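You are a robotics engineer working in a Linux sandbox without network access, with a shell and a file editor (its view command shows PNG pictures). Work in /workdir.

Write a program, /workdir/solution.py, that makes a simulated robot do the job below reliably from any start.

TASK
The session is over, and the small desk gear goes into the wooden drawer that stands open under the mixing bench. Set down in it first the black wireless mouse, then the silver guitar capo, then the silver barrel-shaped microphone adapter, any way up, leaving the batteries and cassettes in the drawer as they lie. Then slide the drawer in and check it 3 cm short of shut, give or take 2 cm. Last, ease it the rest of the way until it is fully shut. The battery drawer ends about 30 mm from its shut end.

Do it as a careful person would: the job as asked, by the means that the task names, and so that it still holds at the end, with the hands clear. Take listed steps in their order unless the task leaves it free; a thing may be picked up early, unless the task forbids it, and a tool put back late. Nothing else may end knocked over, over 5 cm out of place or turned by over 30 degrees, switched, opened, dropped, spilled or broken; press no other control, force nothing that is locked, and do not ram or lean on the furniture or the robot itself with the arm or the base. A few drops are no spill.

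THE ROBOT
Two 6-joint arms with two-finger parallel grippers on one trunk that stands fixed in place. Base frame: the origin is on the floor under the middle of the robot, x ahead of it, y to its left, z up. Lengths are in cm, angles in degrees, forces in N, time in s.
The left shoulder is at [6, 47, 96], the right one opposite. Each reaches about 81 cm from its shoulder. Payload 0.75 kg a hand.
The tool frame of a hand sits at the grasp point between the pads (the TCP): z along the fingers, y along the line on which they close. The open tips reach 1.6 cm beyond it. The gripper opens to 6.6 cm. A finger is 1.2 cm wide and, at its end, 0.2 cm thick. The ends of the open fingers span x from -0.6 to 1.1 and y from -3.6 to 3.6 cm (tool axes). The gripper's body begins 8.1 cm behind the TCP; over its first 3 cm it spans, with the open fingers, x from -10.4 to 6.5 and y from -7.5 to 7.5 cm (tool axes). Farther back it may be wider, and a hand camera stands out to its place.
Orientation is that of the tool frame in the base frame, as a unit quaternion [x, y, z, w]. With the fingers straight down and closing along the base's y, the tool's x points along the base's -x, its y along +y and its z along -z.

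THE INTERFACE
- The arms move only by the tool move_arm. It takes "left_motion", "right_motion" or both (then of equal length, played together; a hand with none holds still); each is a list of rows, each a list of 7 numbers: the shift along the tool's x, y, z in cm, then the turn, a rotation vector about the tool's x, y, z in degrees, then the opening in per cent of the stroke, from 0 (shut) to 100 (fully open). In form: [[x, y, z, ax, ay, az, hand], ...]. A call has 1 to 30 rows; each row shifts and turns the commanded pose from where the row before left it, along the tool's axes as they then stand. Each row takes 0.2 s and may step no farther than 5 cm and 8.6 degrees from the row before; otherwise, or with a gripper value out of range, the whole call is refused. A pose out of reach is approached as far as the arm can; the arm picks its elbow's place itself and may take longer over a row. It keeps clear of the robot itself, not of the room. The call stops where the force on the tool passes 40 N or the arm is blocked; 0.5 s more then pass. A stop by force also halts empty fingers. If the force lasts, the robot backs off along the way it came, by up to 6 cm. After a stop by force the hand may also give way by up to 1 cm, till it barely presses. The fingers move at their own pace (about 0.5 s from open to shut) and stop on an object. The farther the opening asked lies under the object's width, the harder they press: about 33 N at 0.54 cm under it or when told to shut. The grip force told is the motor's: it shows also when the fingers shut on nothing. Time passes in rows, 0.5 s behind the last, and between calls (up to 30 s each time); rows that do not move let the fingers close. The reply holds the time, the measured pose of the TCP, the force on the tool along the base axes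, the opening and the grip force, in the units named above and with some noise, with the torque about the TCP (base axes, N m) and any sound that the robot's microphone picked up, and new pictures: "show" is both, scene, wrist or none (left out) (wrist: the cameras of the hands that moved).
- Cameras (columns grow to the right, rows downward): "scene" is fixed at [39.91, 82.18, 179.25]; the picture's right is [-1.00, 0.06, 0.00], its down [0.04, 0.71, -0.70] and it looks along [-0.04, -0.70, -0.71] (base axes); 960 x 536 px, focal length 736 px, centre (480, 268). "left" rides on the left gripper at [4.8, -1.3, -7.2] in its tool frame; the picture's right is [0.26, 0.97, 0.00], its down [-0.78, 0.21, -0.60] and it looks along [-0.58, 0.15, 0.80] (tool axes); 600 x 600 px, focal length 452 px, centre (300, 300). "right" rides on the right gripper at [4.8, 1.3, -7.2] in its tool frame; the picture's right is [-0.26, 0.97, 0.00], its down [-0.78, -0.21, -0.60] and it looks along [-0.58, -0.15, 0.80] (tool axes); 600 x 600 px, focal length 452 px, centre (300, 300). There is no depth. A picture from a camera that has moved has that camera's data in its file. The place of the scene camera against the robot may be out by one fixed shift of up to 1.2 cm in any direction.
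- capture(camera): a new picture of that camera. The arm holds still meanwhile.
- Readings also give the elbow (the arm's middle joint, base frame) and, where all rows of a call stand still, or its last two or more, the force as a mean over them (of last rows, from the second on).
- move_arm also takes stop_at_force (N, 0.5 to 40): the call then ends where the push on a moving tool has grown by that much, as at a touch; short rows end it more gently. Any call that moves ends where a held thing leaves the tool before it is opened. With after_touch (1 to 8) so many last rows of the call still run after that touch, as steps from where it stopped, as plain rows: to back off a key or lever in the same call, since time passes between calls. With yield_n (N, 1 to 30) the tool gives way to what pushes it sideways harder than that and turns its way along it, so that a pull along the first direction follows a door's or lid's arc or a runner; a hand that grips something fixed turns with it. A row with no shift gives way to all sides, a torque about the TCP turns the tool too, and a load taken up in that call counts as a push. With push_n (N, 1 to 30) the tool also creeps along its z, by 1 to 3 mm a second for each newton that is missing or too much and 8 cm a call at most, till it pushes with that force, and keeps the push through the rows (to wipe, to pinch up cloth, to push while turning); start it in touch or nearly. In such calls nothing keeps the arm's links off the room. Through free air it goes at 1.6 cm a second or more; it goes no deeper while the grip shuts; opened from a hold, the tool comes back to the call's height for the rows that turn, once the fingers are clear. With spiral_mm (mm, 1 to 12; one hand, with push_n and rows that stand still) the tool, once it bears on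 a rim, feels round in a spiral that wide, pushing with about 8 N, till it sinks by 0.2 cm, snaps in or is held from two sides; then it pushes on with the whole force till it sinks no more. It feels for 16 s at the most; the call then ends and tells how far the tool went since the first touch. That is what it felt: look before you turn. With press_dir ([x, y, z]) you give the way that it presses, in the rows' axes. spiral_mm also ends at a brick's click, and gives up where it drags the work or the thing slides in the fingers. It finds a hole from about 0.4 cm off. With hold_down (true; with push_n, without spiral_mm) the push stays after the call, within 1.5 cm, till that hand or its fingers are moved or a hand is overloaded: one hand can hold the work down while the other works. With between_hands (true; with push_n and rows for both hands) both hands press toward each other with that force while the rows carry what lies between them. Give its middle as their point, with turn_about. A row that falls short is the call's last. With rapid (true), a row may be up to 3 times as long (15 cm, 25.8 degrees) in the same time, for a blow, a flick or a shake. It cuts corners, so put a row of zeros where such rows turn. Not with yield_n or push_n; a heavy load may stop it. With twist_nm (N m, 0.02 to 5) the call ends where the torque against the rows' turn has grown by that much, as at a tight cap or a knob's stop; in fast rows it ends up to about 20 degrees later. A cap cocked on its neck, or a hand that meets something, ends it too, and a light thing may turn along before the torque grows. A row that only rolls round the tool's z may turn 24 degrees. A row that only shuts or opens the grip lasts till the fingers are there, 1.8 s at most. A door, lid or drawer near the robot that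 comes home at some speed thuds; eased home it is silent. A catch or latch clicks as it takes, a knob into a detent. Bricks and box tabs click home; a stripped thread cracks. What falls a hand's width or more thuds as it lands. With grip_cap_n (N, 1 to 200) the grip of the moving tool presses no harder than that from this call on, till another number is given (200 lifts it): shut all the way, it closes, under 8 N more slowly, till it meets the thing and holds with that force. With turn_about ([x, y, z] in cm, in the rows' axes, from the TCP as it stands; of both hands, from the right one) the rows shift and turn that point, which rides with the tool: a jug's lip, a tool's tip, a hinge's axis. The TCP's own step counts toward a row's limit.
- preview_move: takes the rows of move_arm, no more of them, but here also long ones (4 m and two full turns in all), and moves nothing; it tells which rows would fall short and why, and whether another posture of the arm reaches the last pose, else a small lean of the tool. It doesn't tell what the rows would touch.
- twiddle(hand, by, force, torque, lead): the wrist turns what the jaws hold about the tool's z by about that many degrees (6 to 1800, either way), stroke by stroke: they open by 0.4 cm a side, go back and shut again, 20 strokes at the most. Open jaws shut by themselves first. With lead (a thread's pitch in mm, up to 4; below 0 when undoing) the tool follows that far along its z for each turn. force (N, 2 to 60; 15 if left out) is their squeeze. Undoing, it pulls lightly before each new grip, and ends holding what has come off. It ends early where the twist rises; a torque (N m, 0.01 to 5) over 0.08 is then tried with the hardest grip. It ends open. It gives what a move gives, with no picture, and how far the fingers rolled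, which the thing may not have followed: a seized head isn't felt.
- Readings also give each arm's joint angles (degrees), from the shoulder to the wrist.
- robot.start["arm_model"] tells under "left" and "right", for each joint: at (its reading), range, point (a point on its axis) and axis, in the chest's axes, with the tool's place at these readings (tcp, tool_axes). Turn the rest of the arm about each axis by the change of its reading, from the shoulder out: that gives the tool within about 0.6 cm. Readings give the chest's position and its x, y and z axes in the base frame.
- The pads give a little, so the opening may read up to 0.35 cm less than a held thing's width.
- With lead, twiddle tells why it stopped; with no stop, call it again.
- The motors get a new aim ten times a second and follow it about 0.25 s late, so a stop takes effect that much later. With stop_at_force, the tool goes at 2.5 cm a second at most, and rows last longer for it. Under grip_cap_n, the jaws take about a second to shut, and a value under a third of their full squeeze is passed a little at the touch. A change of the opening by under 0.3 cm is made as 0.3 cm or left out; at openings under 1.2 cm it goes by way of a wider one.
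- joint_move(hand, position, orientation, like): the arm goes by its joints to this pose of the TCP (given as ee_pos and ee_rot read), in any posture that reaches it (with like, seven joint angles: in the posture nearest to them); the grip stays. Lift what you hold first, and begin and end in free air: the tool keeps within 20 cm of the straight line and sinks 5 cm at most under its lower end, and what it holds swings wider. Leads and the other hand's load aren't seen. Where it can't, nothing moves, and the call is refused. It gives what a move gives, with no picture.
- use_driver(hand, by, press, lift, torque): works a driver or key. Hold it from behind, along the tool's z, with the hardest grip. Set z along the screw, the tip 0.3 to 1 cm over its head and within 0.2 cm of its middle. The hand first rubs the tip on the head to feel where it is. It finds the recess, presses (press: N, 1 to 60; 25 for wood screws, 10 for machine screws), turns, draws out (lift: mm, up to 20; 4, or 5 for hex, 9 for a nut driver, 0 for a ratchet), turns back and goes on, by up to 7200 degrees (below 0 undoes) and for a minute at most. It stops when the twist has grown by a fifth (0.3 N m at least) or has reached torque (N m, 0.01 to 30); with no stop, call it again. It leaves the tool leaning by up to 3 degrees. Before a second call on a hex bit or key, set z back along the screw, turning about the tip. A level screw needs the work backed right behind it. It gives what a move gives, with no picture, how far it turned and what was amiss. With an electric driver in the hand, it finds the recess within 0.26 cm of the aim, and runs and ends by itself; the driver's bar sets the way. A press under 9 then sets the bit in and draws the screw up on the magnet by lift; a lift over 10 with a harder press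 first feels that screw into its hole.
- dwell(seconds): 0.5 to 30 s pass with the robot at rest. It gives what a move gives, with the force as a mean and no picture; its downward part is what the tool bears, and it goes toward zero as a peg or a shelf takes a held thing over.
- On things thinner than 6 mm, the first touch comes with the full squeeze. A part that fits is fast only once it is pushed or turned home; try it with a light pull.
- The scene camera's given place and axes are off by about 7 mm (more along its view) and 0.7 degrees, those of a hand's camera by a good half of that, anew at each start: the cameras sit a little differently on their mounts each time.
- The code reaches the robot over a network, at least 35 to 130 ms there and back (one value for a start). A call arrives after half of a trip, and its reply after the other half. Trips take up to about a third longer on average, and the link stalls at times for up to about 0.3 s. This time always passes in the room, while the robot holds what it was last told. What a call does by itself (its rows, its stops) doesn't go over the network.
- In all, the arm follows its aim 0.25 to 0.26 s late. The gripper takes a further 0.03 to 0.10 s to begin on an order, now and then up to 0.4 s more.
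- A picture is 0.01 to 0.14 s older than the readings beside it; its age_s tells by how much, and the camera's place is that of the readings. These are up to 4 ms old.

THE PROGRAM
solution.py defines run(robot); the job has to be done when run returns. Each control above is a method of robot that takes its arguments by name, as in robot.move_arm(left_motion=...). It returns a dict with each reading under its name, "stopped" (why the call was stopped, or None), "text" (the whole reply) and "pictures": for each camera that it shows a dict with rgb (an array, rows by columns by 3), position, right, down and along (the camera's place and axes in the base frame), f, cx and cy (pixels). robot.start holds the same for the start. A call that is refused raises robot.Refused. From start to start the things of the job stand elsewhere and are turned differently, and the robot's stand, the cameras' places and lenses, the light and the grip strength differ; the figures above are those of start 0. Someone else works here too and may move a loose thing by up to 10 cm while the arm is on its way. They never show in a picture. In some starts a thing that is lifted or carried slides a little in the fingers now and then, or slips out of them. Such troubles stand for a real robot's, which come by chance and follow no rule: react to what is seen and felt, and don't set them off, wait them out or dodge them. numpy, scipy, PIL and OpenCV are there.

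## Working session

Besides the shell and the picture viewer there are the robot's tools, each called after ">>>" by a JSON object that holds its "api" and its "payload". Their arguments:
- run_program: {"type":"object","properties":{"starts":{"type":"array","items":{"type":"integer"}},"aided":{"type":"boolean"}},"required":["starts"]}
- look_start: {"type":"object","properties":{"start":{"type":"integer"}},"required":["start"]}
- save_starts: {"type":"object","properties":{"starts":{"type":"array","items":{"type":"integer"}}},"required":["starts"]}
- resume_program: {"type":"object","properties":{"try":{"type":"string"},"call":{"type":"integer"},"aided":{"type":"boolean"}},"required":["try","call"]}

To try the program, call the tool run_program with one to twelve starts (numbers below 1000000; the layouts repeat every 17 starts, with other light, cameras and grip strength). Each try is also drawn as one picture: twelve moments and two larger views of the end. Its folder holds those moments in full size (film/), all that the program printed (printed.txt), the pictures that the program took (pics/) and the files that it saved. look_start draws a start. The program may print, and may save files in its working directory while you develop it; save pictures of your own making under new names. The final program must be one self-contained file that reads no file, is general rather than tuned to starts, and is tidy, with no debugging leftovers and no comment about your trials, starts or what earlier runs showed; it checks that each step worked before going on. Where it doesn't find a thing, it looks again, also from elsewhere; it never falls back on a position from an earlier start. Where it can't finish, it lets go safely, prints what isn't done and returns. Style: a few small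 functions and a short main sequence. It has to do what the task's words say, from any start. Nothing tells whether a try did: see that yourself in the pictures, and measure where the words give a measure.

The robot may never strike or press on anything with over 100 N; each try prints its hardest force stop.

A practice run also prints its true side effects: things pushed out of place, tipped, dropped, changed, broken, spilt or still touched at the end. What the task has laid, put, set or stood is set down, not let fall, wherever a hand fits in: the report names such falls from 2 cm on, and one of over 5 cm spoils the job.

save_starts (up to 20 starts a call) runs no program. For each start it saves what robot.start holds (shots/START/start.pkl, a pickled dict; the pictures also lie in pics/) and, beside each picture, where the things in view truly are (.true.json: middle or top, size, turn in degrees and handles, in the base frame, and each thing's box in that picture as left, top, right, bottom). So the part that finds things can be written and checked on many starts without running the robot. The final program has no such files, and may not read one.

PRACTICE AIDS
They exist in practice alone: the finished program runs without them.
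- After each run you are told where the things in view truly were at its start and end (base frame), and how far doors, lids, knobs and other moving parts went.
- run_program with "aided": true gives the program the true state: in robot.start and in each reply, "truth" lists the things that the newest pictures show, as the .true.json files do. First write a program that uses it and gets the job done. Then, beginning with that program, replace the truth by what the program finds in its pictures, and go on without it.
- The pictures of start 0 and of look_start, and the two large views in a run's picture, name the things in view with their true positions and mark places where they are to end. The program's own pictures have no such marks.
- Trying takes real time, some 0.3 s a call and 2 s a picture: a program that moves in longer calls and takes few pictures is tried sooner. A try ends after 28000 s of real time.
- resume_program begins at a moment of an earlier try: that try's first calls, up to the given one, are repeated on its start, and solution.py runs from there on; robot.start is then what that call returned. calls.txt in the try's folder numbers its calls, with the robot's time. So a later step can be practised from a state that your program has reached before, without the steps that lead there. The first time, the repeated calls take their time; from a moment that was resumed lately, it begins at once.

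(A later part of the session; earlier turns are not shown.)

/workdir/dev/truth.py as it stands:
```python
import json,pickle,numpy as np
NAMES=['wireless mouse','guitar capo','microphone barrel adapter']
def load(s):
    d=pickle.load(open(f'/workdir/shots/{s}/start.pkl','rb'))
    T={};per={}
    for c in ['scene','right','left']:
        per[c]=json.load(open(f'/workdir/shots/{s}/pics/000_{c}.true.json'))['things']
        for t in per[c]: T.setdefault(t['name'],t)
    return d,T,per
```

```bash
cd /workdir && ls && ls dev src runs && cat src/a_head.py src/b_arm.py
```

```text
dev
out.txt
pics
runs
shots
solution.py
src
start0
dev:
aided.py
cal.py
crop.py
env.py
exp1.py
exp2.py
exp3.py
f1.py
fit1.py
fit2.py
lay.py
lib.py
logs.py
m1.png
m2.png
m3.png
m4.png
mask.png
mont.py
o3.txt
o4.txt
p1.py
p2.py
p3.py
p4.py
pnp.py
pnp0.py
reach.py
sfm.py
summ.py
t1.py
t2.py
t3.py
truth.py
v1.py
v2.py
v3.py
v4.py
v5.py
v6.py

runs:
002_start0
003_start3
003_start4
004_start3
004_start4
005_start0
005_start5
006_start1
006_start12
006_start15
006_start2
006_start3
006_start4
006_start7
006_start9
007_start1
008_start1
009_start1

src:
a_head.py
b_arm.py
c_cal.py
d_world.py
e_plan.py
"""Put the mouse, the capo and the adapter into the open drawer, check it short of shut, then shut it.

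Lengths are in cm and angles in degrees. A pose is a 4 x 4 matrix, in the base frame unless said otherwise.
The bench frame lies on the floor under the bench's front edge, level with the middle of the drawer;
its x points into the bench.
"""
from collections import namedtuple
from itertools import combinations, product

import cv2
import numpy as np
from scipy.optimize import minimize
from scipy.spatial import Delaunay, cKDTree
from scipy.spatial.transform import Rotation

# ---------------------------------------------------------------- geometry

RANDOM = np.random.default_rng(0)


def turn(axes, *angles):
    """Poses that turn about the given moving axes; the angles may be arrays."""
    angles = np.stack(np.broadcast_arrays(*angles), -1)
    poses = np.tile(np.eye(4), (angles[..., 0].size, 1, 1))
    poses[:, :3, :3] = Rotation.from_euler(axes, angles.reshape(len(poses), -1), degrees=True).as_matrix()
    return poses.reshape(angles.shape[:-1] + (4, 4))


def shift(x=0.0, y=0.0, z=0.0):
    """Poses that only shift; the lengths may be arrays."""
    offsets = np.stack(np.broadcast_arrays(x, y, z), -1)
    poses = np.tile(np.eye(4), offsets.shape[:-1] + (1, 1))
    poses[..., :3, 3] = offsets
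    return poses


def carry(poses, points):
    """The points (n x 3) as each of the poses places them."""
    return np.asarray(points) @ np.swapaxes(poses[..., :3, :3], -1, -2) + poses[..., None, :3, 3]


def grid(*axes):
    """All combinations of the values on the axes, one per row."""
    return np.stack(np.meshgrid(*axes, indexing="ij"), -1).reshape(-1, len(axes)).astype(float)


def block(xs, ys, zs, step=0.6):
    """Points that fill a box."""
    return grid(*(np.linspace(a, b, int(np.ceil((b - a) / step)) + 1) for a, b in (xs, ys, zs)))


def heading(poses, axis=0):
    return np.degrees(np.arctan2(poses[..., 1, axis], poses[..., 0, axis]))


def search(cost, bounds, tries=2000, rounds=50, brood=250):
    """The cheapest values between the bounds, and their cost: ever fewer of the best random tries walk downhill."""
    low, high = np.transpose(bounds).astype(float)
    values = RANDOM.uniform(low, high, (tries, len(low)))
    costs = cost(values)
    for stride, count in zip(np.geomspace(0.2, 0.01, rounds), np.geomspace(brood // 3, 2, rounds).astype(int)):
        best, shape = np.argsort(costs)[:count], (brood // count, count, len(low))
        steps = RANDOM.normal(0, stride, shape) * (RANDOM.random(shape) < 0.35) * (high - low)
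        new = np.clip(values[best] + steps, low, high)
        costs = np.vstack([costs[best], cost(new.reshape(-1, len(low))).reshape(-1, count)])
        values, costs = np.vstack([values[None, best], new])[costs.argmin(0), np.arange(count)], costs.min(0)
    return values[costs.argmin()], costs.min()


def excess(values, limit=0.0):
    return np.maximum(values - limit, 0.0)


def hand_turn(yaw, pitch, roll=0.0):
    """Fingers down, then tipped forward by pitch and sideways by roll; forward is at the heading yaw."""
    return turn("ZXY", yaw, roll, 180.0 - np.asarray(pitch))


# ---------------------------------------------------------------- the arms

UPPER_ARM, FOREARM, WRIST_TO_TCP, ELBOW_OFFSET = 30.594, 30.0, 19.97, 11.31
JOINT_LOW = np.array([-150, -80, 22, -140, 12, -165])
JOINT_HIGH = np.array([150, 67.5, 160, 140, 120, 165])
JOINT_EASE = np.array([20, 20, 25, 60, 20, 30])
STROKE = 6.6
View = namedtuple("View", "arm joints picture")


class Arm:
    """One arm. Poses are true ones: the readings, corrected by the calibration in `error`."""

    def __init__(self, robot, side):
        self.robot, self.side, self.reply = robot, side, robot.start
        self.sign = 1 if side == "left" else -1
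        self.shoulder = np.array([6.0, 47.0 * self.sign, 96.0])
        self.error = np.zeros(12)  # six joint offsets, then the shift and the turn of the camera on its mount
        self.opening = STROKE

    def forward(self, joints):
        base, lift, bend, roll, tip, spin = np.moveaxis(joints, -1, 0)
        elbow = shift(*self.shoulder) @ turn("ZY", base, lift + ELBOW_OFFSET) @ shift(z=UPPER_ARM)
        wrist = elbow @ turn("Y", bend - ELBOW_OFFSET) @ shift(z=FOREARM)
        return wrist @ turn("ZYZ", roll, tip, spin) @ shift(z=WRIST_TO_TCP)

    def inverse(self, poses):
        """The joint angles for poses. Out of reach, the elbow comes out bent the wrong way."""
        x, y, z = np.moveaxis(poses[..., :3, 3] - WRIST_TO_TCP * poses[..., :3, 2] - self.shoulder, -1, 0)
        bend = np.arccos((x * x + y * y + z * z - UPPER_ARM**2 - FOREARM**2) / (2 * UPPER_ARM * FOREARM) + 0j)
        bend, overreach = bend.real, np.abs(bend.imag)
        lift = np.arctan2(np.hypot(x, y), z) - np.arctan2(FOREARM * np.sin(bend), UPPER_ARM + FOREARM * np.cos(bend))
        base, lift, bend = np.degrees([np.arctan2(y, x), lift, bend - overreach])
        m = turn("YZ", -lift - bend, -base) @ poses
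        wrist = np.degrees([np.arctan2(m[..., 1, 2], m[..., 0, 2]), np.arccos(np.clip(m[..., 2, 2], -1, 1)),
                            np.arctan2(m[..., 2, 1], -m[..., 2, 0])])
        return np.stack([base, lift - ELBOW_OFFSET, bend + ELBOW_OFFSET, *wrist], -1)

    def strain(self, *poses):
        """A cost: about 1 where one of the poses has a joint at the end of its range, and steeply more beyond."""
        joints = self.inverse(np.array(np.broadcast_arrays(*poses))) - self.error[:6]
        beyond = np.maximum(JOINT_LOW - joints, joints - JOINT_HIGH).max(0)
        return (excess(1 + beyond / JOINT_EASE) ** 2 + 2 * excess(beyond)).sum(-1)

    def read_joints(self):
        return np.delete(self.reply[self.side + "_joint angles"], 2) * [-self.sign, 1, 1, -self.sign, 1, -self.sign]

    def pose(self):
        return self.forward(self.read_joints() + self.error[:6])

    def width(self):
        return self.reply[self.side + "_width"]

    def send(self, steps, **options):
        """Play steps (poses, each relative to the one before). False if they were cut short."""
        turns = Rotation.from_matrix(steps[:, :3, :3]).as_rotvec(degrees=True)
        rows = np.c_[steps[:, :3, 3], turns, np.full(len(steps), 100 * self.opening / STROKE)].tolist()
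        for first in range(0, len(rows), 30):
            self.reply = self.robot.move_arm(**{self.side + "_motion": rows[first:first + 30]}, **options)
            if self.reply["stopped"]:
                return False
        return True

    def steps(self, goals, pace):
        """Steps of at most `pace` cm that lead through the goals, joint by joint."""
        path = [self.read_joints()]
        for joints in self.inverse(np.array(goals)) - self.error[:6]:
            way = self.forward(np.linspace(path[-1], joints, 21))[:, :3, 3]
            length = 20 * np.linalg.norm(np.diff(way, axis=0), axis=1).max()
            count = int(max(length / pace, np.abs(joints - path[-1]).sum() / 8)) + 1
            path += list(np.linspace(path[-1], joints, count + 1)[1:])
        poses = self.forward(np.array(path + path[-1:]))
        return np.linalg.inv(poses[:-1]) @ poses[1:]

    def move(self, *goals, pace=3.0, within=None, tries=8, **options):
        """Go through the goals; with `within`, work against the joints' friction till that near the last one."""
        done = self.send(self.steps(goals, pace), **options)
        for _ in range(tries if within else 0):
            if not done or np.linalg.norm((self.pose() - goals[-1])[:3, 3]) < within:
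                break
            done = self.send(self.steps(goals[-1:], pace), **options)
        return done

    def travel(self, goal, above, load=(), **options):
        """Go to the goal with the arm raised at the shoulder so far that the hand and its load pass above a height."""
        path = np.linspace(self.inverse(self.pose()), self.inverse(goal), 9)
        points = np.vstack([HAND_BODY, fingers(np.eye(4), self.opening), *load])
        for _ in range(4):
            path[:, 1] -= excess(above - carry(self.forward(path), points)[..., 2].min(1))
        return self.move(*self.forward(path), goal, **options)

    def grip(self, opening, **options):
        self.opening = opening
        self.send(np.tile(np.eye(4), (3, 1, 1)), **options)

    def look(self):
        return View(self, self.read_joints(), self.robot.capture(camera=self.side)["pictures"][self.side])
```

```bash
cd /workdir && cat src/c_cal.py src/d_world.py src/e_plan.py
```

```text
# ---------------------------------------------------------------- calibration

ERROR_SPREAD = np.array([2, 0.6, 0.6, 5, 2, 3] + [0.4] * 6)
SURVEY = [(38, 46, 106, 5, 12, 0), (48, 34, 102, -10, 22, 10), (28, 26, 110, -10, -5, 0), (48, 32, 102, -80, 15, 0),
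          (36, 20, 112, -45, 15, -15), (26, 10, 108, -15, 8, 12), (44, 14, 104, -25, 28, 10), (40, 24, 102, 40, 10, 10)]


def camera(view, error=None):
    """The true pose of the camera that took a view: x to the right, y down, z along."""
    arm, joints, picture = view
    error = arm.error if error is None else error
    told = np.eye(4)
    told[:3] = np.transpose([picture[key] for key in ("right", "down", "along", "position")])
    mount = np.linalg.inv(arm.forward(joints)) @ told
    return arm.forward(joints + error[:6]) @ shift(*error[6:9]) @ mount @ turn("XYZ", *error[9:])


def project(view, points):
    """Columns and rows of the points in a view."""
    seen = carry(np.linalg.inv(camera(view)), points)
    return seen[..., :2] / np.maximum(seen[..., 2:], 0.5) * view.picture["f"] + centre_of(view.picture)


def centre_of(picture):
    return np.array([picture["cx"], picture["cy"]]) - 0.5


def features(picture):
    """Rays to the picture's key points, and their descriptors."""
    grey = (255 * (cv2.cvtColor(picture["rgb"], cv2.COLOR_RGB2GRAY) / 255) ** 0.7).astype(np.uint8)
    keys, codes = cv2.SIFT_create(1500, contrastThreshold=0.02).detectAndCompute(grey, None)
    if len(keys) < 2:
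        return np.zeros((2, 3)), np.zeros((2, 128))
    rays = np.c_[np.array([key.pt for key in keys]) - 0.25 - centre_of(picture), np.full(len(keys), picture["f"])]
    return rays / np.linalg.norm(rays, axis=1, keepdims=True), np.sqrt(codes / codes.sum(1, keepdims=True))


def matches(views):
    """For each point found in two views: the views' numbers and the two rays. The fingers are left out."""
    found = []
    for (i, (rays, codes)), (j, (other_rays, other_codes)) in combinations(enumerate(features(v.picture) for v in views), 2):
        gaps = 1 - codes @ other_codes.T
        partner, least = gaps.argmin(1), np.partition(gaps, 1, axis=1)
        good = (least[:, 0] < 0.55 * least[:, 1]) & (gaps.argmin(0)[partner] == np.arange(len(gaps)))
        good &= np.linalg.norm(rays - other_rays[partner], axis=1) > 0.01
        found.append(np.c_[np.full((good.sum(), 2), (i, j)), rays[good], other_rays[partner[good]]])
    found = np.vstack(found)
    return found[:, :2].T.astype(int), np.stack([found[:, 2:5], found[:, 5:]])


def calibrate(arms, views):
    """Fit both arms' errors so that rays to the same point meet. Gives the number of pairs that do."""
    numbers, rays = matches(views)

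    def misses(errors):
        poses = np.array([camera(v, errors.reshape(2, -1)[arms.index(v.arm)]) for v in views])[numbers]
        first, second = (poses[..., :3, :3] @ rays[..., None])[..., 0]
        normals = np.cross(poses[1, :, :3, 3] - poses[0, :, :3, 3], [first, second])
        return views[0].picture["f"] * (normals[0] * second).sum(1) / np.sqrt((normals**2).sum((0, 2)))

    errors, spread = np.zeros(24), np.tile(ERROR_SPREAD, 2)
    for scale in np.geomspace(25, 0.8, 16):
        miss = misses(errors)
        slopes = np.transpose([misses(errors + 1e-3 * unit) - miss for unit in np.eye(24)]) / 1e-3
        weighted = slopes.T / (2 * scale * (1 + (miss / scale) ** 2)) ** 2
        errors = errors - np.linalg.solve(weighted @ slopes + np.diag(spread**-2), weighted @ miss + errors / spread**2)
    arms[0].error, arms[1].error = errors.reshape(2, -1)
    return int((np.abs(misses(errors)) < 1.5).sum())


def survey_pose(arm, number):
    x, y, z, yaw, pitch, roll = SURVEY[number]
    return shift(x, arm.sign * y, z) @ hand_turn(arm.sign * yaw, pitch, arm.sign * roll)


def park(arm):
    arm.travel(shift(30, 50 * arm.sign, 108) @ hand_turn(0, 5), 96)


def survey(arms):
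    """Each hand in turn looks over the place in front of the robot from several sides."""
    views = []
    for arm in arms:
        park(arm)
    for arm in arms:
        for number in range(len(SURVEY)):
            arm.move(survey_pose(arm, number))
            views.append(arm.look())
        park(arm)
    return views


# ---------------------------------------------------------------- shapes

Solid = namedtuple("Solid", "pose box")  # a box is its spans along x, y and z
Grip = namedtuple("Grip", "x y z heading width play")  # its middle, closing line, width and leeway along the thing
Thing = namedtuple("Thing", "name solids grips skew roll")  # in its own frame, which lies on what it rests on

MOUSE = Thing("mouse",
              [Solid(np.eye(4), [(-x, x), (-y, y), (0, z)]) for x, y, z in [(2.6, 1.5, 2.3), (2.2, 2.9, 2.6), (1.4, 4.3, 3.0)]],
              [Grip(0, 0, 1.4, 0, 5.2, 0.0)], 20, 12)
CAPO = Thing("capo",
             [Solid(np.eye(4), [(-3.35, 3.35), (1.7, 3.0), (0, 1.2)]), Solid(np.eye(4), [(2.3, 3.35), (-3, 3), (0, 1.2)]),
              Solid(shift(0.05, -1.3) @ turn("Z", -13.7), [(-2.35, 2.35), (-0.45, 0.45), (0, 1.2)])],
             [Grip(0.3, 0.6, 0.6, 90, 4.8, 1.2), Grip(-0.5, 2.35, 0.6, 90, 1.25, 1.2), Grip(2.82, 0.2, 0.6, 0, 1.05, 0.3)], 18, 8)
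ADAPTER = Thing("adapter", [Solid(np.eye(4), [(-3.5, 3.5), (-0.9, 0.9), (0, 1.8)])], [Grip(0, 0, 0.9, 90, 1.8, 1.0)], 24, 18)

BENCH_TOP, DRAWER_FLOOR, DRAWER_TOP, DRAWER_HALF, FRONT_THICKNESS, FRONT_SET_BACK = 84.0, 71.6, 80.3, 20.0, 2.8, 0.6
DECK = Solid(np.eye(4), [(-60, 18.5), (-63, 63), (0, 83.5)])

TIP = np.array([0.5, 0.0, 1.6])
FINGER = np.array([(x, y, 1.6 - back) for back in (0, 0.7, 1.4, 2.2, 3, 4, 5.2, 6.6, 9)
                   for x in np.linspace(max(-0.37 * back, -2.7), min(1 + 0.35 * back, 2.8), 2 + (back > 1))
                   for y in (0, min(0.25 + 0.36 * back, 2.6))])
HAND_BODY = np.vstack([grid((-2.5, 2), np.linspace(-7.5, 7.5, 7), (-10.3, -8.1)), grid((4, 6.5), (-2.6, 2.6), (-9.6, -7.2)),
                       grid((-11, -7), (-2.4, 2.4), (-14, -10.5)), grid((-4, 3), (-3, 3), (-20, -14))])


def fingers(poses, opening):
    """Points on the fingers of hands at these poses and openings."""
    return np.concatenate([carry(poses @ shift(y=side * opening / 2), FINGER * (1, side, 1)) for side in (1, -1)], -2)


def outline(thing, step=1.5):
    return np.vstack([carry(pose, block(*box, step)) for pose, box in thing.solids])


def placed(thing, pose):
    return [Solid(pose @ part, box) for part, box in thing.solids]


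def gap(points, solids):
    """How far each set of points keeps from the solids; below 0 it cuts into one."""
    least = np.full(points.shape[:-2], 9.0)
    for pose, box in solids:
        middle, half = np.mean(box, 1), np.ptp(box, axis=1) / 2
        outside = np.abs(carry(np.linalg.inv(pose @ shift(*middle)), points)) - half
        least = np.minimum(least, np.maximum(np.maximum(outside[..., 0], outside[..., 1]), outside[..., 2]).min(-1))
    return least


def crowding(gaps, wanted):
    """A cost: 0 at the wanted gap, 4 at a touch, and steeply more beyond."""
    return 4 * excess(1 - gaps / wanted) ** 2 + 20 * excess(-gaps)


class Desk:
    """What is known of the bench, the drawer and the things."""

    def __init__(self, frame, opening):
        self.frame, self.opening = frame, opening
        self.contents = []  # solids: what lay in the drawer before
        self.poses = {}  # of the things that lie somewhere, by name

    def front(self):
        return FRONT_SET_BACK - self.opening

    def bench(self):
        return Solid(self.frame, [(0, 99), (-99, 199), (0, BENCH_TOP)])

    def walls(self):
        front, half = self.front(), DRAWER_HALF
        return [Solid(self.frame, [xs, ys, (0, DRAWER_TOP)]) for xs, ys in
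                [((front - 4, front + FRONT_THICKNESS), (-half - 4, half + 4)),
                 ((front, 9), (half, half + 4)), ((front, 9), (-half - 4, -half))]]

    def floor(self):
        return Solid(self.frame, [(self.front(), 9), (-DRAWER_HALF, DRAWER_HALF), (0, DRAWER_FLOOR)])

    def loose(self, but=None):
        """Everything that could be pushed, but for one thing."""
        things = [solid for thing in THINGS if thing is not but and thing.name in self.poses
                  for solid in placed(thing, self.poses[thing.name])]
        return things + self.contents + [Solid(self.frame, [(27, 99), (-99, 199), (0, BENCH_TOP + 9)])]


THINGS = [MOUSE, CAPO, ADAPTER]


# ---------------------------------------------------------------- planning

Plan = namedtuple("Plan", "cost arm grasp opening width release")
GRASP_BOUNDS = [(0, 0.999), (-1, 1), (-180, 180), (-25, 65), (-25, 25), (1.2, 4.8)]
APPROACH, CARRY_HEIGHT = 5.0, 4.0


def hand_cost(desk, thing, hands, opening, level):
    """For the hand's nearness to all but the thing; its fingers may touch what the thing rests on."""
    points, body = fingers(hands, opening), carry(hands, HAND_BODY)
    rest, others = (desk.bench(), [DECK]) if level > DRAWER_TOP else (desk.floor(), [DECK, desk.bench(), *desk.walls()])
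    others += desk.loose(but=thing)
    return crowding(gap(points, others), 1.5) + crowding(gap(body, others + [rest]), 2.0)


def grasps(desk, arm, thing, poses, level, values):
    """Hand poses that take the thing where it lies, with their openings, the widths they will hold, and their costs."""
    choice, along, yaw, pitch, roll, room = values.T
    grip = Grip(*np.array(thing.grips)[(choice * len(thing.grips)).astype(int)].T)
    middles = poses @ shift(grip.x, grip.y, grip.z) @ turn("Z", grip.heading) @ shift(y=along * grip.play)
    skew = (yaw - heading(middles)) % 180 - 90
    opening = np.minimum(grip.width + room, STROKE)
    hands = shift(*middles[:, :3, 3].T) @ hand_turn(yaw, pitch, roll) @ shift(*-TIP)
    lowest = fingers(hands, opening)[..., 2].min(-1)
    bite = np.minimum((lowest - level - 0.1) / np.maximum(-hands[:, 2, 2], 0.1), 1.6)
    hands = hands @ shift(z=bite)
    cost = (skew / thing.skew) ** 2 + (roll / thing.roll) ** 2 + (pitch / 45) ** 2 + 0.3 * along**2 + crowding(bite, 0.6)
    cost += arm.strain(hands, shift(z=CARRY_HEIGHT) @ hands, hands @ shift(z=-APPROACH))
    cost += hand_cost(desk, thing, hands, opening, level)
    cost += hand_cost(desk, thing, hands @ shift(z=-APPROACH / 2), opening, level) / 2
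    cost += crowding(gap(fingers(hands, opening), placed(thing, poses)), 1.2)
    return hands, opening, grip.width, cost


def releases(desk, arm, thing, held, width, level, values):
    """Hand poses that set down the thing, held so in the tool frame; its poses once it lies; and their costs."""
    x, y, yaw, tip, roll = values.T
    facing = turn("Z", 90 - heading(np.linalg.inv(held), axis=1))
    spots = shift(*(desk.frame @ shift(x, y, level))[:, :3, 3].T)
    lying, tilted = spots @ turn("Z", yaw) @ facing, spots @ turn("ZXY", yaw, roll, tip) @ facing
    hands, points = tilted @ np.linalg.inv(held), carry(tilted, outline(thing))
    opening = np.minimum(width + 1.2, STROKE)
    lowest = points[..., 2].min(-1)
    touch = np.minimum(lowest, fingers(hands, opening)[..., 2].min(-1))
    hands = shift(z=level - touch) @ hands
    above = shift(z=BENCH_TOP + CARRY_HEIGHT - level) @ hands
    cost = (tip**2 + roll**2) / 20**2 + (level - touch) ** 2 + arm.strain(hands, above)
    cost += hand_cost(desk, thing, hands, opening, level)
    others = desk.loose(but=thing) + ([desk.bench(), *desk.walls()] if level < DRAWER_TOP else [])
    return hands, lying, cost + crowding(gap(carry(lying, outline(thing)), others), 2.0)


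def plan_move(desk, thing, arm, helper=None):
    """The arm's best way to bring the thing into the drawer, or to a place on the bench where the helper can take it."""
    pose = desk.poses[thing.name]
    level = BENCH_TOP if helper else DRAWER_FLOOR
    area = [(3.5, 20), (-22, 30)] if helper else [(desk.front(), 0), (-DRAWER_HALF, DRAWER_HALF)]
    bounds = GRASP_BOUNDS + area + [(-180, 180), (-40, 40), (-40, 40)] + GRASP_BOUNDS * bool(helper)

    def plans(values):
        grasp, opening, width, cost = grasps(desk, arm, thing, pose, pose[2, 3], values[:, :6])
        release, lying, more = releases(desk, arm, thing, np.linalg.inv(grasp) @ pose, width, level, values[:, 6:11])
        cost += more + ((arm.inverse(release) - arm.inverse(grasp))[:, 3:] ** 2).sum(1) / 120**2
        if helper:
            cost += 3 + grasps(desk, helper, thing, lying, level, values[:, 11:])[-1]
        return cost, grasp, opening, width, release

    values, cost = search(lambda values: plans(values)[0], bounds)
    return Plan(cost, arm, *(part[0] for part in plans(values[None])[1:]))
```

```bash
cd /workdir && cat dev/aided.py dev/env.py dev/logs.py dev/p4.py
```

```text
import pickle, time
np.set_printoptions(precision=2, suppress=True, linewidth=170)
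NAMES = {'mouse': 'wireless mouse', 'capo': 'guitar capo', 'adapter': 'microphone barrel adapter'}
LOG = []
OUT = open('out.txt', 'w')
def say(*a):
    print(*a, file=OUT, flush=True); LOG.append(('say', ' '.join(map(str, a)), None))
class Rec:
    def __init__(self, robot):
        self.r, self.start, self.Refused, self.truth = robot, robot.start, robot.Refused, {}
        LOG.append(('start', {}, dict(robot.start))); self.note(robot.start)
    def note(self, reply):
        t = reply.get('truth') or []
        for x in (t['things'] if isinstance(t, dict) else t): self.truth[x['name']] = x
    def __getattr__(self, name):
        def call(**kw):
            reply = getattr(self.r, name)(**kw)
            LOG.append((name, kw, dict(reply)))
            if name == 'capture': self.note(reply)
            if 'sound' in reply.get('text', '').lower() or 'heard' in reply.get('text', '').lower(): say('   TEXT', reply['text'][-200:])
            if reply.get('stopped'): say('   STOP', reply['stopped'])
            return reply
        return call

def vantage(arm, target, yaw):
    sight = shift(6.5, -2 * arm.sign, -11.5)
    def cost(v):
        return arm.strain(shift(*target) @ hand_turn(*v.T) @ sight) + ((v[:, 1] + 10) / 30) ** 2 + (((v[:, 0] - yaw + 180) % 360 - 180) / 30) ** 2 + (v[:, 2] / 20) ** 2
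    v, c = search(cost, [(-180, 180), (-20, 40), (-25, 25)], 500, 12, 100)
    return c, arm, shift(*target) @ hand_turn(*v) @ sight

def bearing(arm, target):
    return np.degrees(np.arctan2(*(target - arm.shoulder)[1::-1]))

def look_at(arm, target, offs, tag):
    for off in offs:
        arm.opening = STROKE
        arm.travel(vantage(arm, target, bearing(arm, target) + off)[2], 91)
        say('look', tag); arm.look()

def true_pose(robot, thing):
    t = robot.truth[NAMES[thing.name]]
    return shift(*t['centre'][:2], BENCH_TOP if t['centre'][2] > 82 else DRAWER_FLOOR) @ turn('Z', t['yaw'])

def err(arm, goal):
    return (arm.pose() - goal)[:3, 3], np.array(arm.reply[arm.side + '_wrist_force'])

def ypr(P):
    a = Rotation.from_matrix(P[:3, :3] @ np.diag([-1, 1, -1])).as_euler('ZXY', degrees=True); return np.array([a[0], -a[2], a[1]]).round()

def stow(robot, arms, desk, thing):
    for attempt in range(4):
        pose = desk.poses[thing.name]
        plans = [plan_move(desk, thing, a) for a in arms]
        if min(p.cost for p in plans) > 9 and attempt == 0:
            plans += [plan_move(desk, thing, a, b) for a, b in (arms, arms[::-1])]
        plan = min(plans, key=lambda p: p.cost); arm = plan.arm
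        say(thing.name, 'costs', np.array([p.cost for p in plans]), arm.side, 'ypr', ypr(plan.grasp), 'thing yaw', heading(pose).round(), 'w', plan.width, plan.opening.round(1), 'release', ypr(plan.release))
        park(arms[1 - arms.index(arm)])
        look_at(arm, pose[:3, 3], (-30, 30), thing.name)
        if np.abs(true_pose(robot, thing) - pose).max() > 0.15:
            say('moved', true_pose(robot, thing)[:3, 3], pose[:3, 3]); desk.poses[thing.name] = true_pose(robot, thing); continue
        arm.opening = plan.opening
        hover = plan.grasp @ shift(z=-APPROACH)
        arm.travel(hover, 90, within=0.25); say(' hover', *err(arm, hover))
        say('look hover', thing.name); arm.look()
        if np.abs(true_pose(robot, thing) - pose).max() > 0.15:
            say('moved at hover', true_pose(robot, thing)[:3, 3], pose[:3, 3]); desk.poses[thing.name] = true_pose(robot, thing); continue
        arm.move(plan.grasp @ shift(z=-2.5), pace=1, within=0.2); say(' near', *err(arm, plan.grasp @ shift(z=-2.5)))
        arm.move(plan.grasp, pace=0.6, within=0.2, tries=2); say(' down', *err(arm, plan.grasp))
        say('look down', thing.name); arm.look()
        arm.grip(0); say(' width', arm.width(), arm.reply[arm.side + '_grip_force'], *err(arm, plan.grasp))
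        held = np.linalg.inv(plan.grasp) @ pose
        ok = arm.move(shift(z=BENCH_TOP + CARRY_HEIGHT - pose[2, 3]) @ plan.grasp, pace=1)
        say('look lifted', thing.name); arm.look()
        t = robot.truth[NAMES[thing.name]]
        say(' lifted', arm.width(), 'in hand', carry(np.linalg.inv(arm.pose()), [t['centre']])[0], 'planned', carry(held, [[0, 0, t['size'][2] / 2]])[0], t['yaw'], t['tilt'])
        land = plan.release @ held; level = BENCH_TOP if land[2, 3] > 80 else DRAWER_FLOOR
        above = shift(z=BENCH_TOP + CARRY_HEIGHT - level) @ plan.release
        if ok and arm.width() > 0.5:
            ok = arm.travel(above, 87.5, load=[carry(held, outline(thing))], pace=2, within=0.4); say(' above', *err(arm, above), arm.width())
        if ok and arm.width() > 0.5:
            ok = arm.move(shift(z=2) @ plan.release, pace=1.5, within=0.3); say(' low', *err(arm, shift(z=2) @ plan.release), arm.width())
            if ok:
                now = arm.pose(); arm.send(np.array([np.linalg.inv(now) @ shift(z=-0.2) @ now] * 18), stop_at_force=7)
                say('  set', *err(arm, plan.release))
            arm.grip(min(arm.width() + 1.2, STROKE))
            arm.move(above, pace=1.5)
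        else:
            arm.grip(STROKE)
        look_at(arm, land[:3, 3] + (0, 0, 0 if level > 80 else 10), (0,), 'after ' + thing.name)
        if not ok: say('scene'); robot.capture(camera='scene')
        desk.poses[thing.name] = true_pose(robot, thing); t = robot.truth[NAMES[thing.name]]
        say(' lies', t['centre'], t['yaw'], t['tilt'], 'planned', land[:3, 3], heading(land).round())
        if desk.poses[thing.name][2, 3] < 80: return

def push_poses(desk, values, openings):
    v, z, yaw0, pitch0, yaw1, pitch1 = values.T
    share = np.clip(np.array(openings)[:, None] / desk.opening, 0, 1)
    return desk.frame @ shift(FRONT_SET_BACK - np.array(openings)[:, None], v, z) @ hand_turn(yaw1 + share * (yaw0 - yaw1), pitch1 + share * (pitch0 - pitch1)) @ shift(*-TIP)

def plan_push(desk, arm):
    openings = np.linspace(desk.opening + 2.5, -0.5, 5)
    def cost(values):
        hands = push_poses(desk, values, openings)
        c = arm.strain(*hands, shift(z=12) @ hands[0]) + (excess(90 - arm.inverse(hands)[..., 2].min(0)) / 20) ** 2 + (values[:, 0] / 20) ** 2 + ((values[:, 1] - 76) / 2) ** 2 + (values[:, 2] / 60) ** 2 + (values[:, 4] / 40) ** 2 + ((values[:, 3] - 45) / 40) ** 2 + ((values[:, 5] - 55) / 20) ** 2
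        for h, o in zip(hands, openings):
            f, b = fingers(h, 0.0), carry(h, HAND_BODY); face = FRONT_SET_BACK - min(o, desk.opening)
            solids = [DECK, Solid(desk.frame, [(0, 99), (-99, 199), (81, BENCH_TOP)]), Solid(desk.frame, [(face - 4, face), (-7, 7), (70, 76)])]
            c += crowding(gap(np.concatenate([f, b], 1), solids), 2.0) + crowding(gap(b, [Solid(desk.frame, [(face, 9), (-24, 24), (0, DRAWER_TOP)])]), 2.0)
        return c
    v, c = search(cost, [(-18, 18), (73, 78), (-60, 60), (5, 70), (-60, 60), (20, 70)], 1000, 25)
    return c, arm, v

def close(robot, arms, desk):
    c, arm, v = min((plan_push(desk, a) for a in arms), key=lambda p: p[0])
    say('push', c, arm.side, v)
    for a in arms: park(a)
    at = lambda *o: push_poses(desk, v[None], o)[:, 0]
    tip = lambda: FRONT_SET_BACK - carry(np.linalg.inv(desk.frame) @ arm.pose(), [TIP])[0, 0]
    def state(tag):
        say(tag, 'tip', tip().round(2), *err(arm, at(tip())[0]))
    def peek(tag):
        say('look', tag); arm.look(); say(' now', robot.truth['battery drawer']['now'])
    arm.opening = 0
    first = at(desk.opening + 2.5)[0]
    arm.travel(shift(z=12) @ first, 90); arm.move(first, pace=1.5, within=0.3); state('ready')
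    arm.move(*at(*np.arange(desk.opening + 2, 5.9, -0.5))); state('at 6')
    for k in range(4):
        arm.move(*at(*np.linspace(tip(), 3, 8)[1:])); state('to 3')
        if tip() < 3.3: break
    arm.move(*at(4, 5, 6)); arm.opening = STROKE; arm.move(shift(z=4) @ at(7)[0]); peek('3')
    look_at(arm, carry(desk.frame, [[-4, 0, 80]])[0], (0,), 'front3')
    arm.opening = 0
    arm.travel(shift(z=10) @ at(7)[0], 88); arm.move(at(6)[0], pace=1.5, within=0.3)
    arm.move(*at(*np.arange(5.5, 0.9, -0.25))); state('to 1')
    for k in range(16):
        before = tip(); now = arm.pose(); d = desk.frame[:3, 0] * 0.2
        ok = arm.send(np.array([np.linalg.inv(now) @ shift(*d) @ now] * 2)); state('more')
        if not ok or k > 4 and tip() > before - 0.08: break
    arm.move(*at(2, 4, 6)); arm.opening = STROKE; arm.move(shift(z=4) @ at(7)[0]); peek('0')
    look_at(arm, carry(desk.frame, [[-2, 0, 80]])[0], (0,), 'front0')
    park(arm)

def run(robot):
    robot = Rec(robot)
    try:
        arms = [Arm(robot, s) for s in ('left', 'right')]
        views = survey(arms)
        say('pairs', calibrate(arms, views), arms[0].error, arms[1].error)
        say('scene'); robot.capture(camera='scene')
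        tr = robot.truth['battery drawer tray']
        desk = Desk(shift(*tr['top'][:2]) @ turn('Z', tr['yaw'] + 90), 22.0)
        desk.contents = [Solid(desk.frame, [(-16.5, 0), (-0.9, 19), (0, DRAWER_FLOOR + 1.4)])]
        for th in THINGS: desk.poses[th.name] = true_pose(robot, th)
        for th in THINGS: stow(robot, arms, desk, th)
        close(robot, arms, desk)
    finally:
        pickle.dump(LOG, open('log.pkl', 'wb'))
import sys,glob,time; sys.path.insert(0,'/workdir/dev')
import os
for _f in sorted(glob.glob('/workdir/src/[a-y]_*.py')): exec(compile(open(_f).read(),_f,'exec'))
from truth import load,NAMES
np.set_printoptions(precision=1,suppress=True,linewidth=170)
def true_desk(T):
    tr=T['battery drawer tray']
    desk=Desk(shift(*tr['top'][:2])@turn('Z',tr['yaw']+90),22.0)
    desk.contents=[Solid(desk.frame,[(-16.5,0),(-0.9,19),(0,DRAWER_FLOOR+1.4)])]
    for th,n in zip(THINGS,NAMES):
        if n in T: desk.poses[th.name]=shift(*T[n]['centre'][:2],84.0)@turn('Z',T[n]['yaw'])
    return desk
def ypr(P):
    a=Rotation.from_matrix(P[:3,:3]@np.diag([-1,1,-1])).as_euler('ZXY',degrees=True); return np.array([a[0],-a[2],a[1]])
import pickle
from logs import readlog,sheet
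def getrun(run,recal=False):
    start,V=readlog(run)
    class R: pass
    R.start=start
    arms=[Arm(R,x) for x in('left','right')]; views=[]
    for v in V:
        if v['side']=='scene': views.append(None); continue
        a=arms[v['side']=='right']; a.reply=v['reply']; views.append(View(a,a.read_joints(),v['picture']))
    f=f'/workdir/runs/{run}/cal.npy'
    if recal or not os.path.exists(f):
        calibrate(arms,views[:16]); np.save(f,[a.error for a in arms])
    arms[0].error,arms[1].error=np.load(f)
    s=int(run.split('start')[1])%17; tr=load(s)[1]['battery drawer tray']
    return arms,views,V,shift(*tr['top'][:2])@turn('Z',tr['yaw']+90)
def RUNS(*p): return [os.path.basename(x) for q in (p or ('005','006')) for x in sorted(glob.glob(f'/workdir/runs/{q}_start*'))]
def tpose(v,thing):
    n=NAMES[THINGS.index(thing)]
    for t in v['truth'] or []:
        if t['name']==n: return shift(*t['centre'][:2],84.0 if t['centre'][2]>82 else DRAWER_FLOOR)@turn('Z',t['yaw']),t
    return None,None
import pickle,cv2,numpy as np
def readlog(run):
    """list of dicts: tag, side, joints, picture, truth"""
    L=pickle.load(open(f'/workdir/runs/{run}/log.pkl','rb')); out=[]; last=L[0][2]; tag='survey'
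    for name,kw,rep in L[1:]:
        if name=='say':
            if kw.startswith('look') or kw.startswith('scene'): tag=kw
        elif name=='capture':
            c=kw['camera']; out.append(dict(tag=tag,side=c,reply=last,picture=rep['pictures'][c],truth=rep.get('truth')))
        else: last=rep
    return L[0][2],out
def sheet(ims,labels,cols,size,out):
    rows=(len(ims)+cols-1)//cols; M=np.zeros((rows*size,cols*size,3),np.uint8)
    for k,(im,l) in enumerate(zip(ims,labels)):
        im=cv2.resize(im,(size,size),interpolation=cv2.INTER_AREA if im.shape[0]>size else cv2.INTER_CUBIC)
        im=np.ascontiguousarray((im if im.ndim==3 else np.dstack([im]*3))[...,::-1]); cv2.putText(im,l,(3,12),0,0.42,(0,255,255),1)
        M[k//cols*size:(k//cols+1)*size,k%cols*size:(k%cols+1)*size]=im
    cv2.imwrite(out,M)
if __name__=='__main__':
    import sys
    _,V=readlog(sys.argv[1]); V=[(i,v) for i,v in enumerate(V) if v['side']!='scene' and eval(sys.argv[2],dict(i=i,t=v['tag']))]
    sheet([v['picture']['rgb'] for i,v in V],['%d %s %s'%(i,v['side'][0],v['tag']) for i,v in V],int(sys.argv[3]),int(sys.argv[4]),'/workdir/dev/m1.png')
exec(open('/workdir/dev/env.py').read())
from scipy.ndimage import map_coordinates
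np.set_printoptions(precision=2)
def sample(image,px): return map_coordinates(image,[px[...,1],px[...,0]],order=1,mode='nearest')
D=[]
for run in RUNS():
    arms,views,V,B=getrun(run)
    for a in arms:
        vs=[v for v in views if v and v.arm is a][:8]
        m=cv2.GaussianBlur(np.mean([np.log(cv2.cvtColor(v.picture['rgb'],cv2.COLOR_RGB2GRAY)+5.) for v in vs],0),(0,0),1.0)
        v=vs[0]; D.append((m,np.linalg.inv(camera(v))@a.forward(v.joints+a.error[:6]),v.picture['f'],a.side))
def rim(s):
    a,w,t,b,c=s
    corners=np.array([(a,3.3,-1.4),(0,3.3,1.6),(w,3.3,1.6),(w,3.3+t,1.6),(w+b,3.3+t+c,-0.4)])
    return np.vstack([np.linspace(p,q,n,endpoint=False) for p,q,n in zip(corners,corners[1:],(20,14,2,20))])
def score(d,pts,off):
    m,T,f,_=d; tot=0
    for s in(1,-1):
        p=carry(T@shift(*off.T[:3]),pts*(1,s,1)); px=p[...,:2]/p[...,2:]*f+299.5
        t=np.gradient(px,axis=-2); n=t[...,::-1]*(s,-s)/np.linalg.norm(t,axis=-1,keepdims=True)
        tot=tot+(sample(m,px+1.5*n)-sample(m,px-1.5*n)).mean(-1)
    return tot/2
s=np.array([-0.84,1.0,0.15,0.7,0.5])
for it in range(3):
    offs=[search(lambda o:-score(d,rim(s),o),[(-.9,.9)]*3,3000,20) for d in D]
    print(np.mean([c for o,c in offs]),np.mean([o for o,c in offs],0),np.std([o for o,c in offs],0))
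    r=minimize(lambda s:-sum(score(d,rim(s),o) for d,(o,c) in zip(D,offs))/len(D),s,method='Nelder-Mead',options=dict(initial_simplex=s+np.r_[np.zeros((1,5)),0.15*np.eye(5)])); s=r.x; print(s,r.fun)
for d,(o,c) in zip(D,offs): print(d[3],o,round(c,2))
```

```bash
cd /workdir && python dev/logs.py 006_start2 "i<16" 4 400 && cat dev/truth.py | head -40 && python - <<'E'
import sys; sys.path.insert(0,'/workdir/dev')
from truth import load
import json
T=load(2)[1]
for k,v in T.items(): print(k,{a:b for a,b in v.items() if a not in('name','box')})
E
```

```text
import json,pickle,numpy as np
NAMES=['wireless mouse','guitar capo','microphone barrel adapter']
def load(s):
    d=pickle.load(open(f'/workdir/shots/{s}/start.pkl','rb'))
    T={};per={}
    for c in ['scene','right','left']:
        per[c]=json.load(open(f'/workdir/shots/{s}/pics/000_{c}.true.json'))['things']
        for t in per[c]: T.setdefault(t['name'],t)
    return d,T,per
wireless mouse {'centre': [59.4, 16.9, 85.5], 'size': [5.2, 8.0, 3.0], 'yaw': -87.0, 'tilt': 0, 'foot_top_z': [84.0, 87.0]}
battery drawer tray {'top': [49.8, 12.0, 71.6], 'size': [40.0, 36.0], 'yaw': -90.0}
guitar capo {'centre': [68.5, 16.7, 84.6], 'size': [6.7, 6.0, 1.2], 'yaw': -97.0, 'tilt': 0, 'foot_top_z': [84.0, 85.2]}
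microphone barrel adapter {'centre': [60.1, -7.8, 84.9], 'size': [7.0, 1.8, 1.8], 'yaw': 156.0, 'tilt': 0, 'foot_top_z': [84.0, 85.8]}
battery drawer {'centre': [44.0, 12.0, 73.6], 'handles': [[25.4, 12.0, 75.0]], 'moves': 'slides', 'axis': [-1.0, 0.0, 0.0], 'now': 22.0, 'shut_open': [0.0, 30.0]}
rechargeable cell {'centre': [34.7, 21.3, 72.3], 'size': [5.0, 1.3, 1.3], 'yaw': -90.0, 'tilt': 0, 'foot_top_z': [71.6, 72.9]}
```

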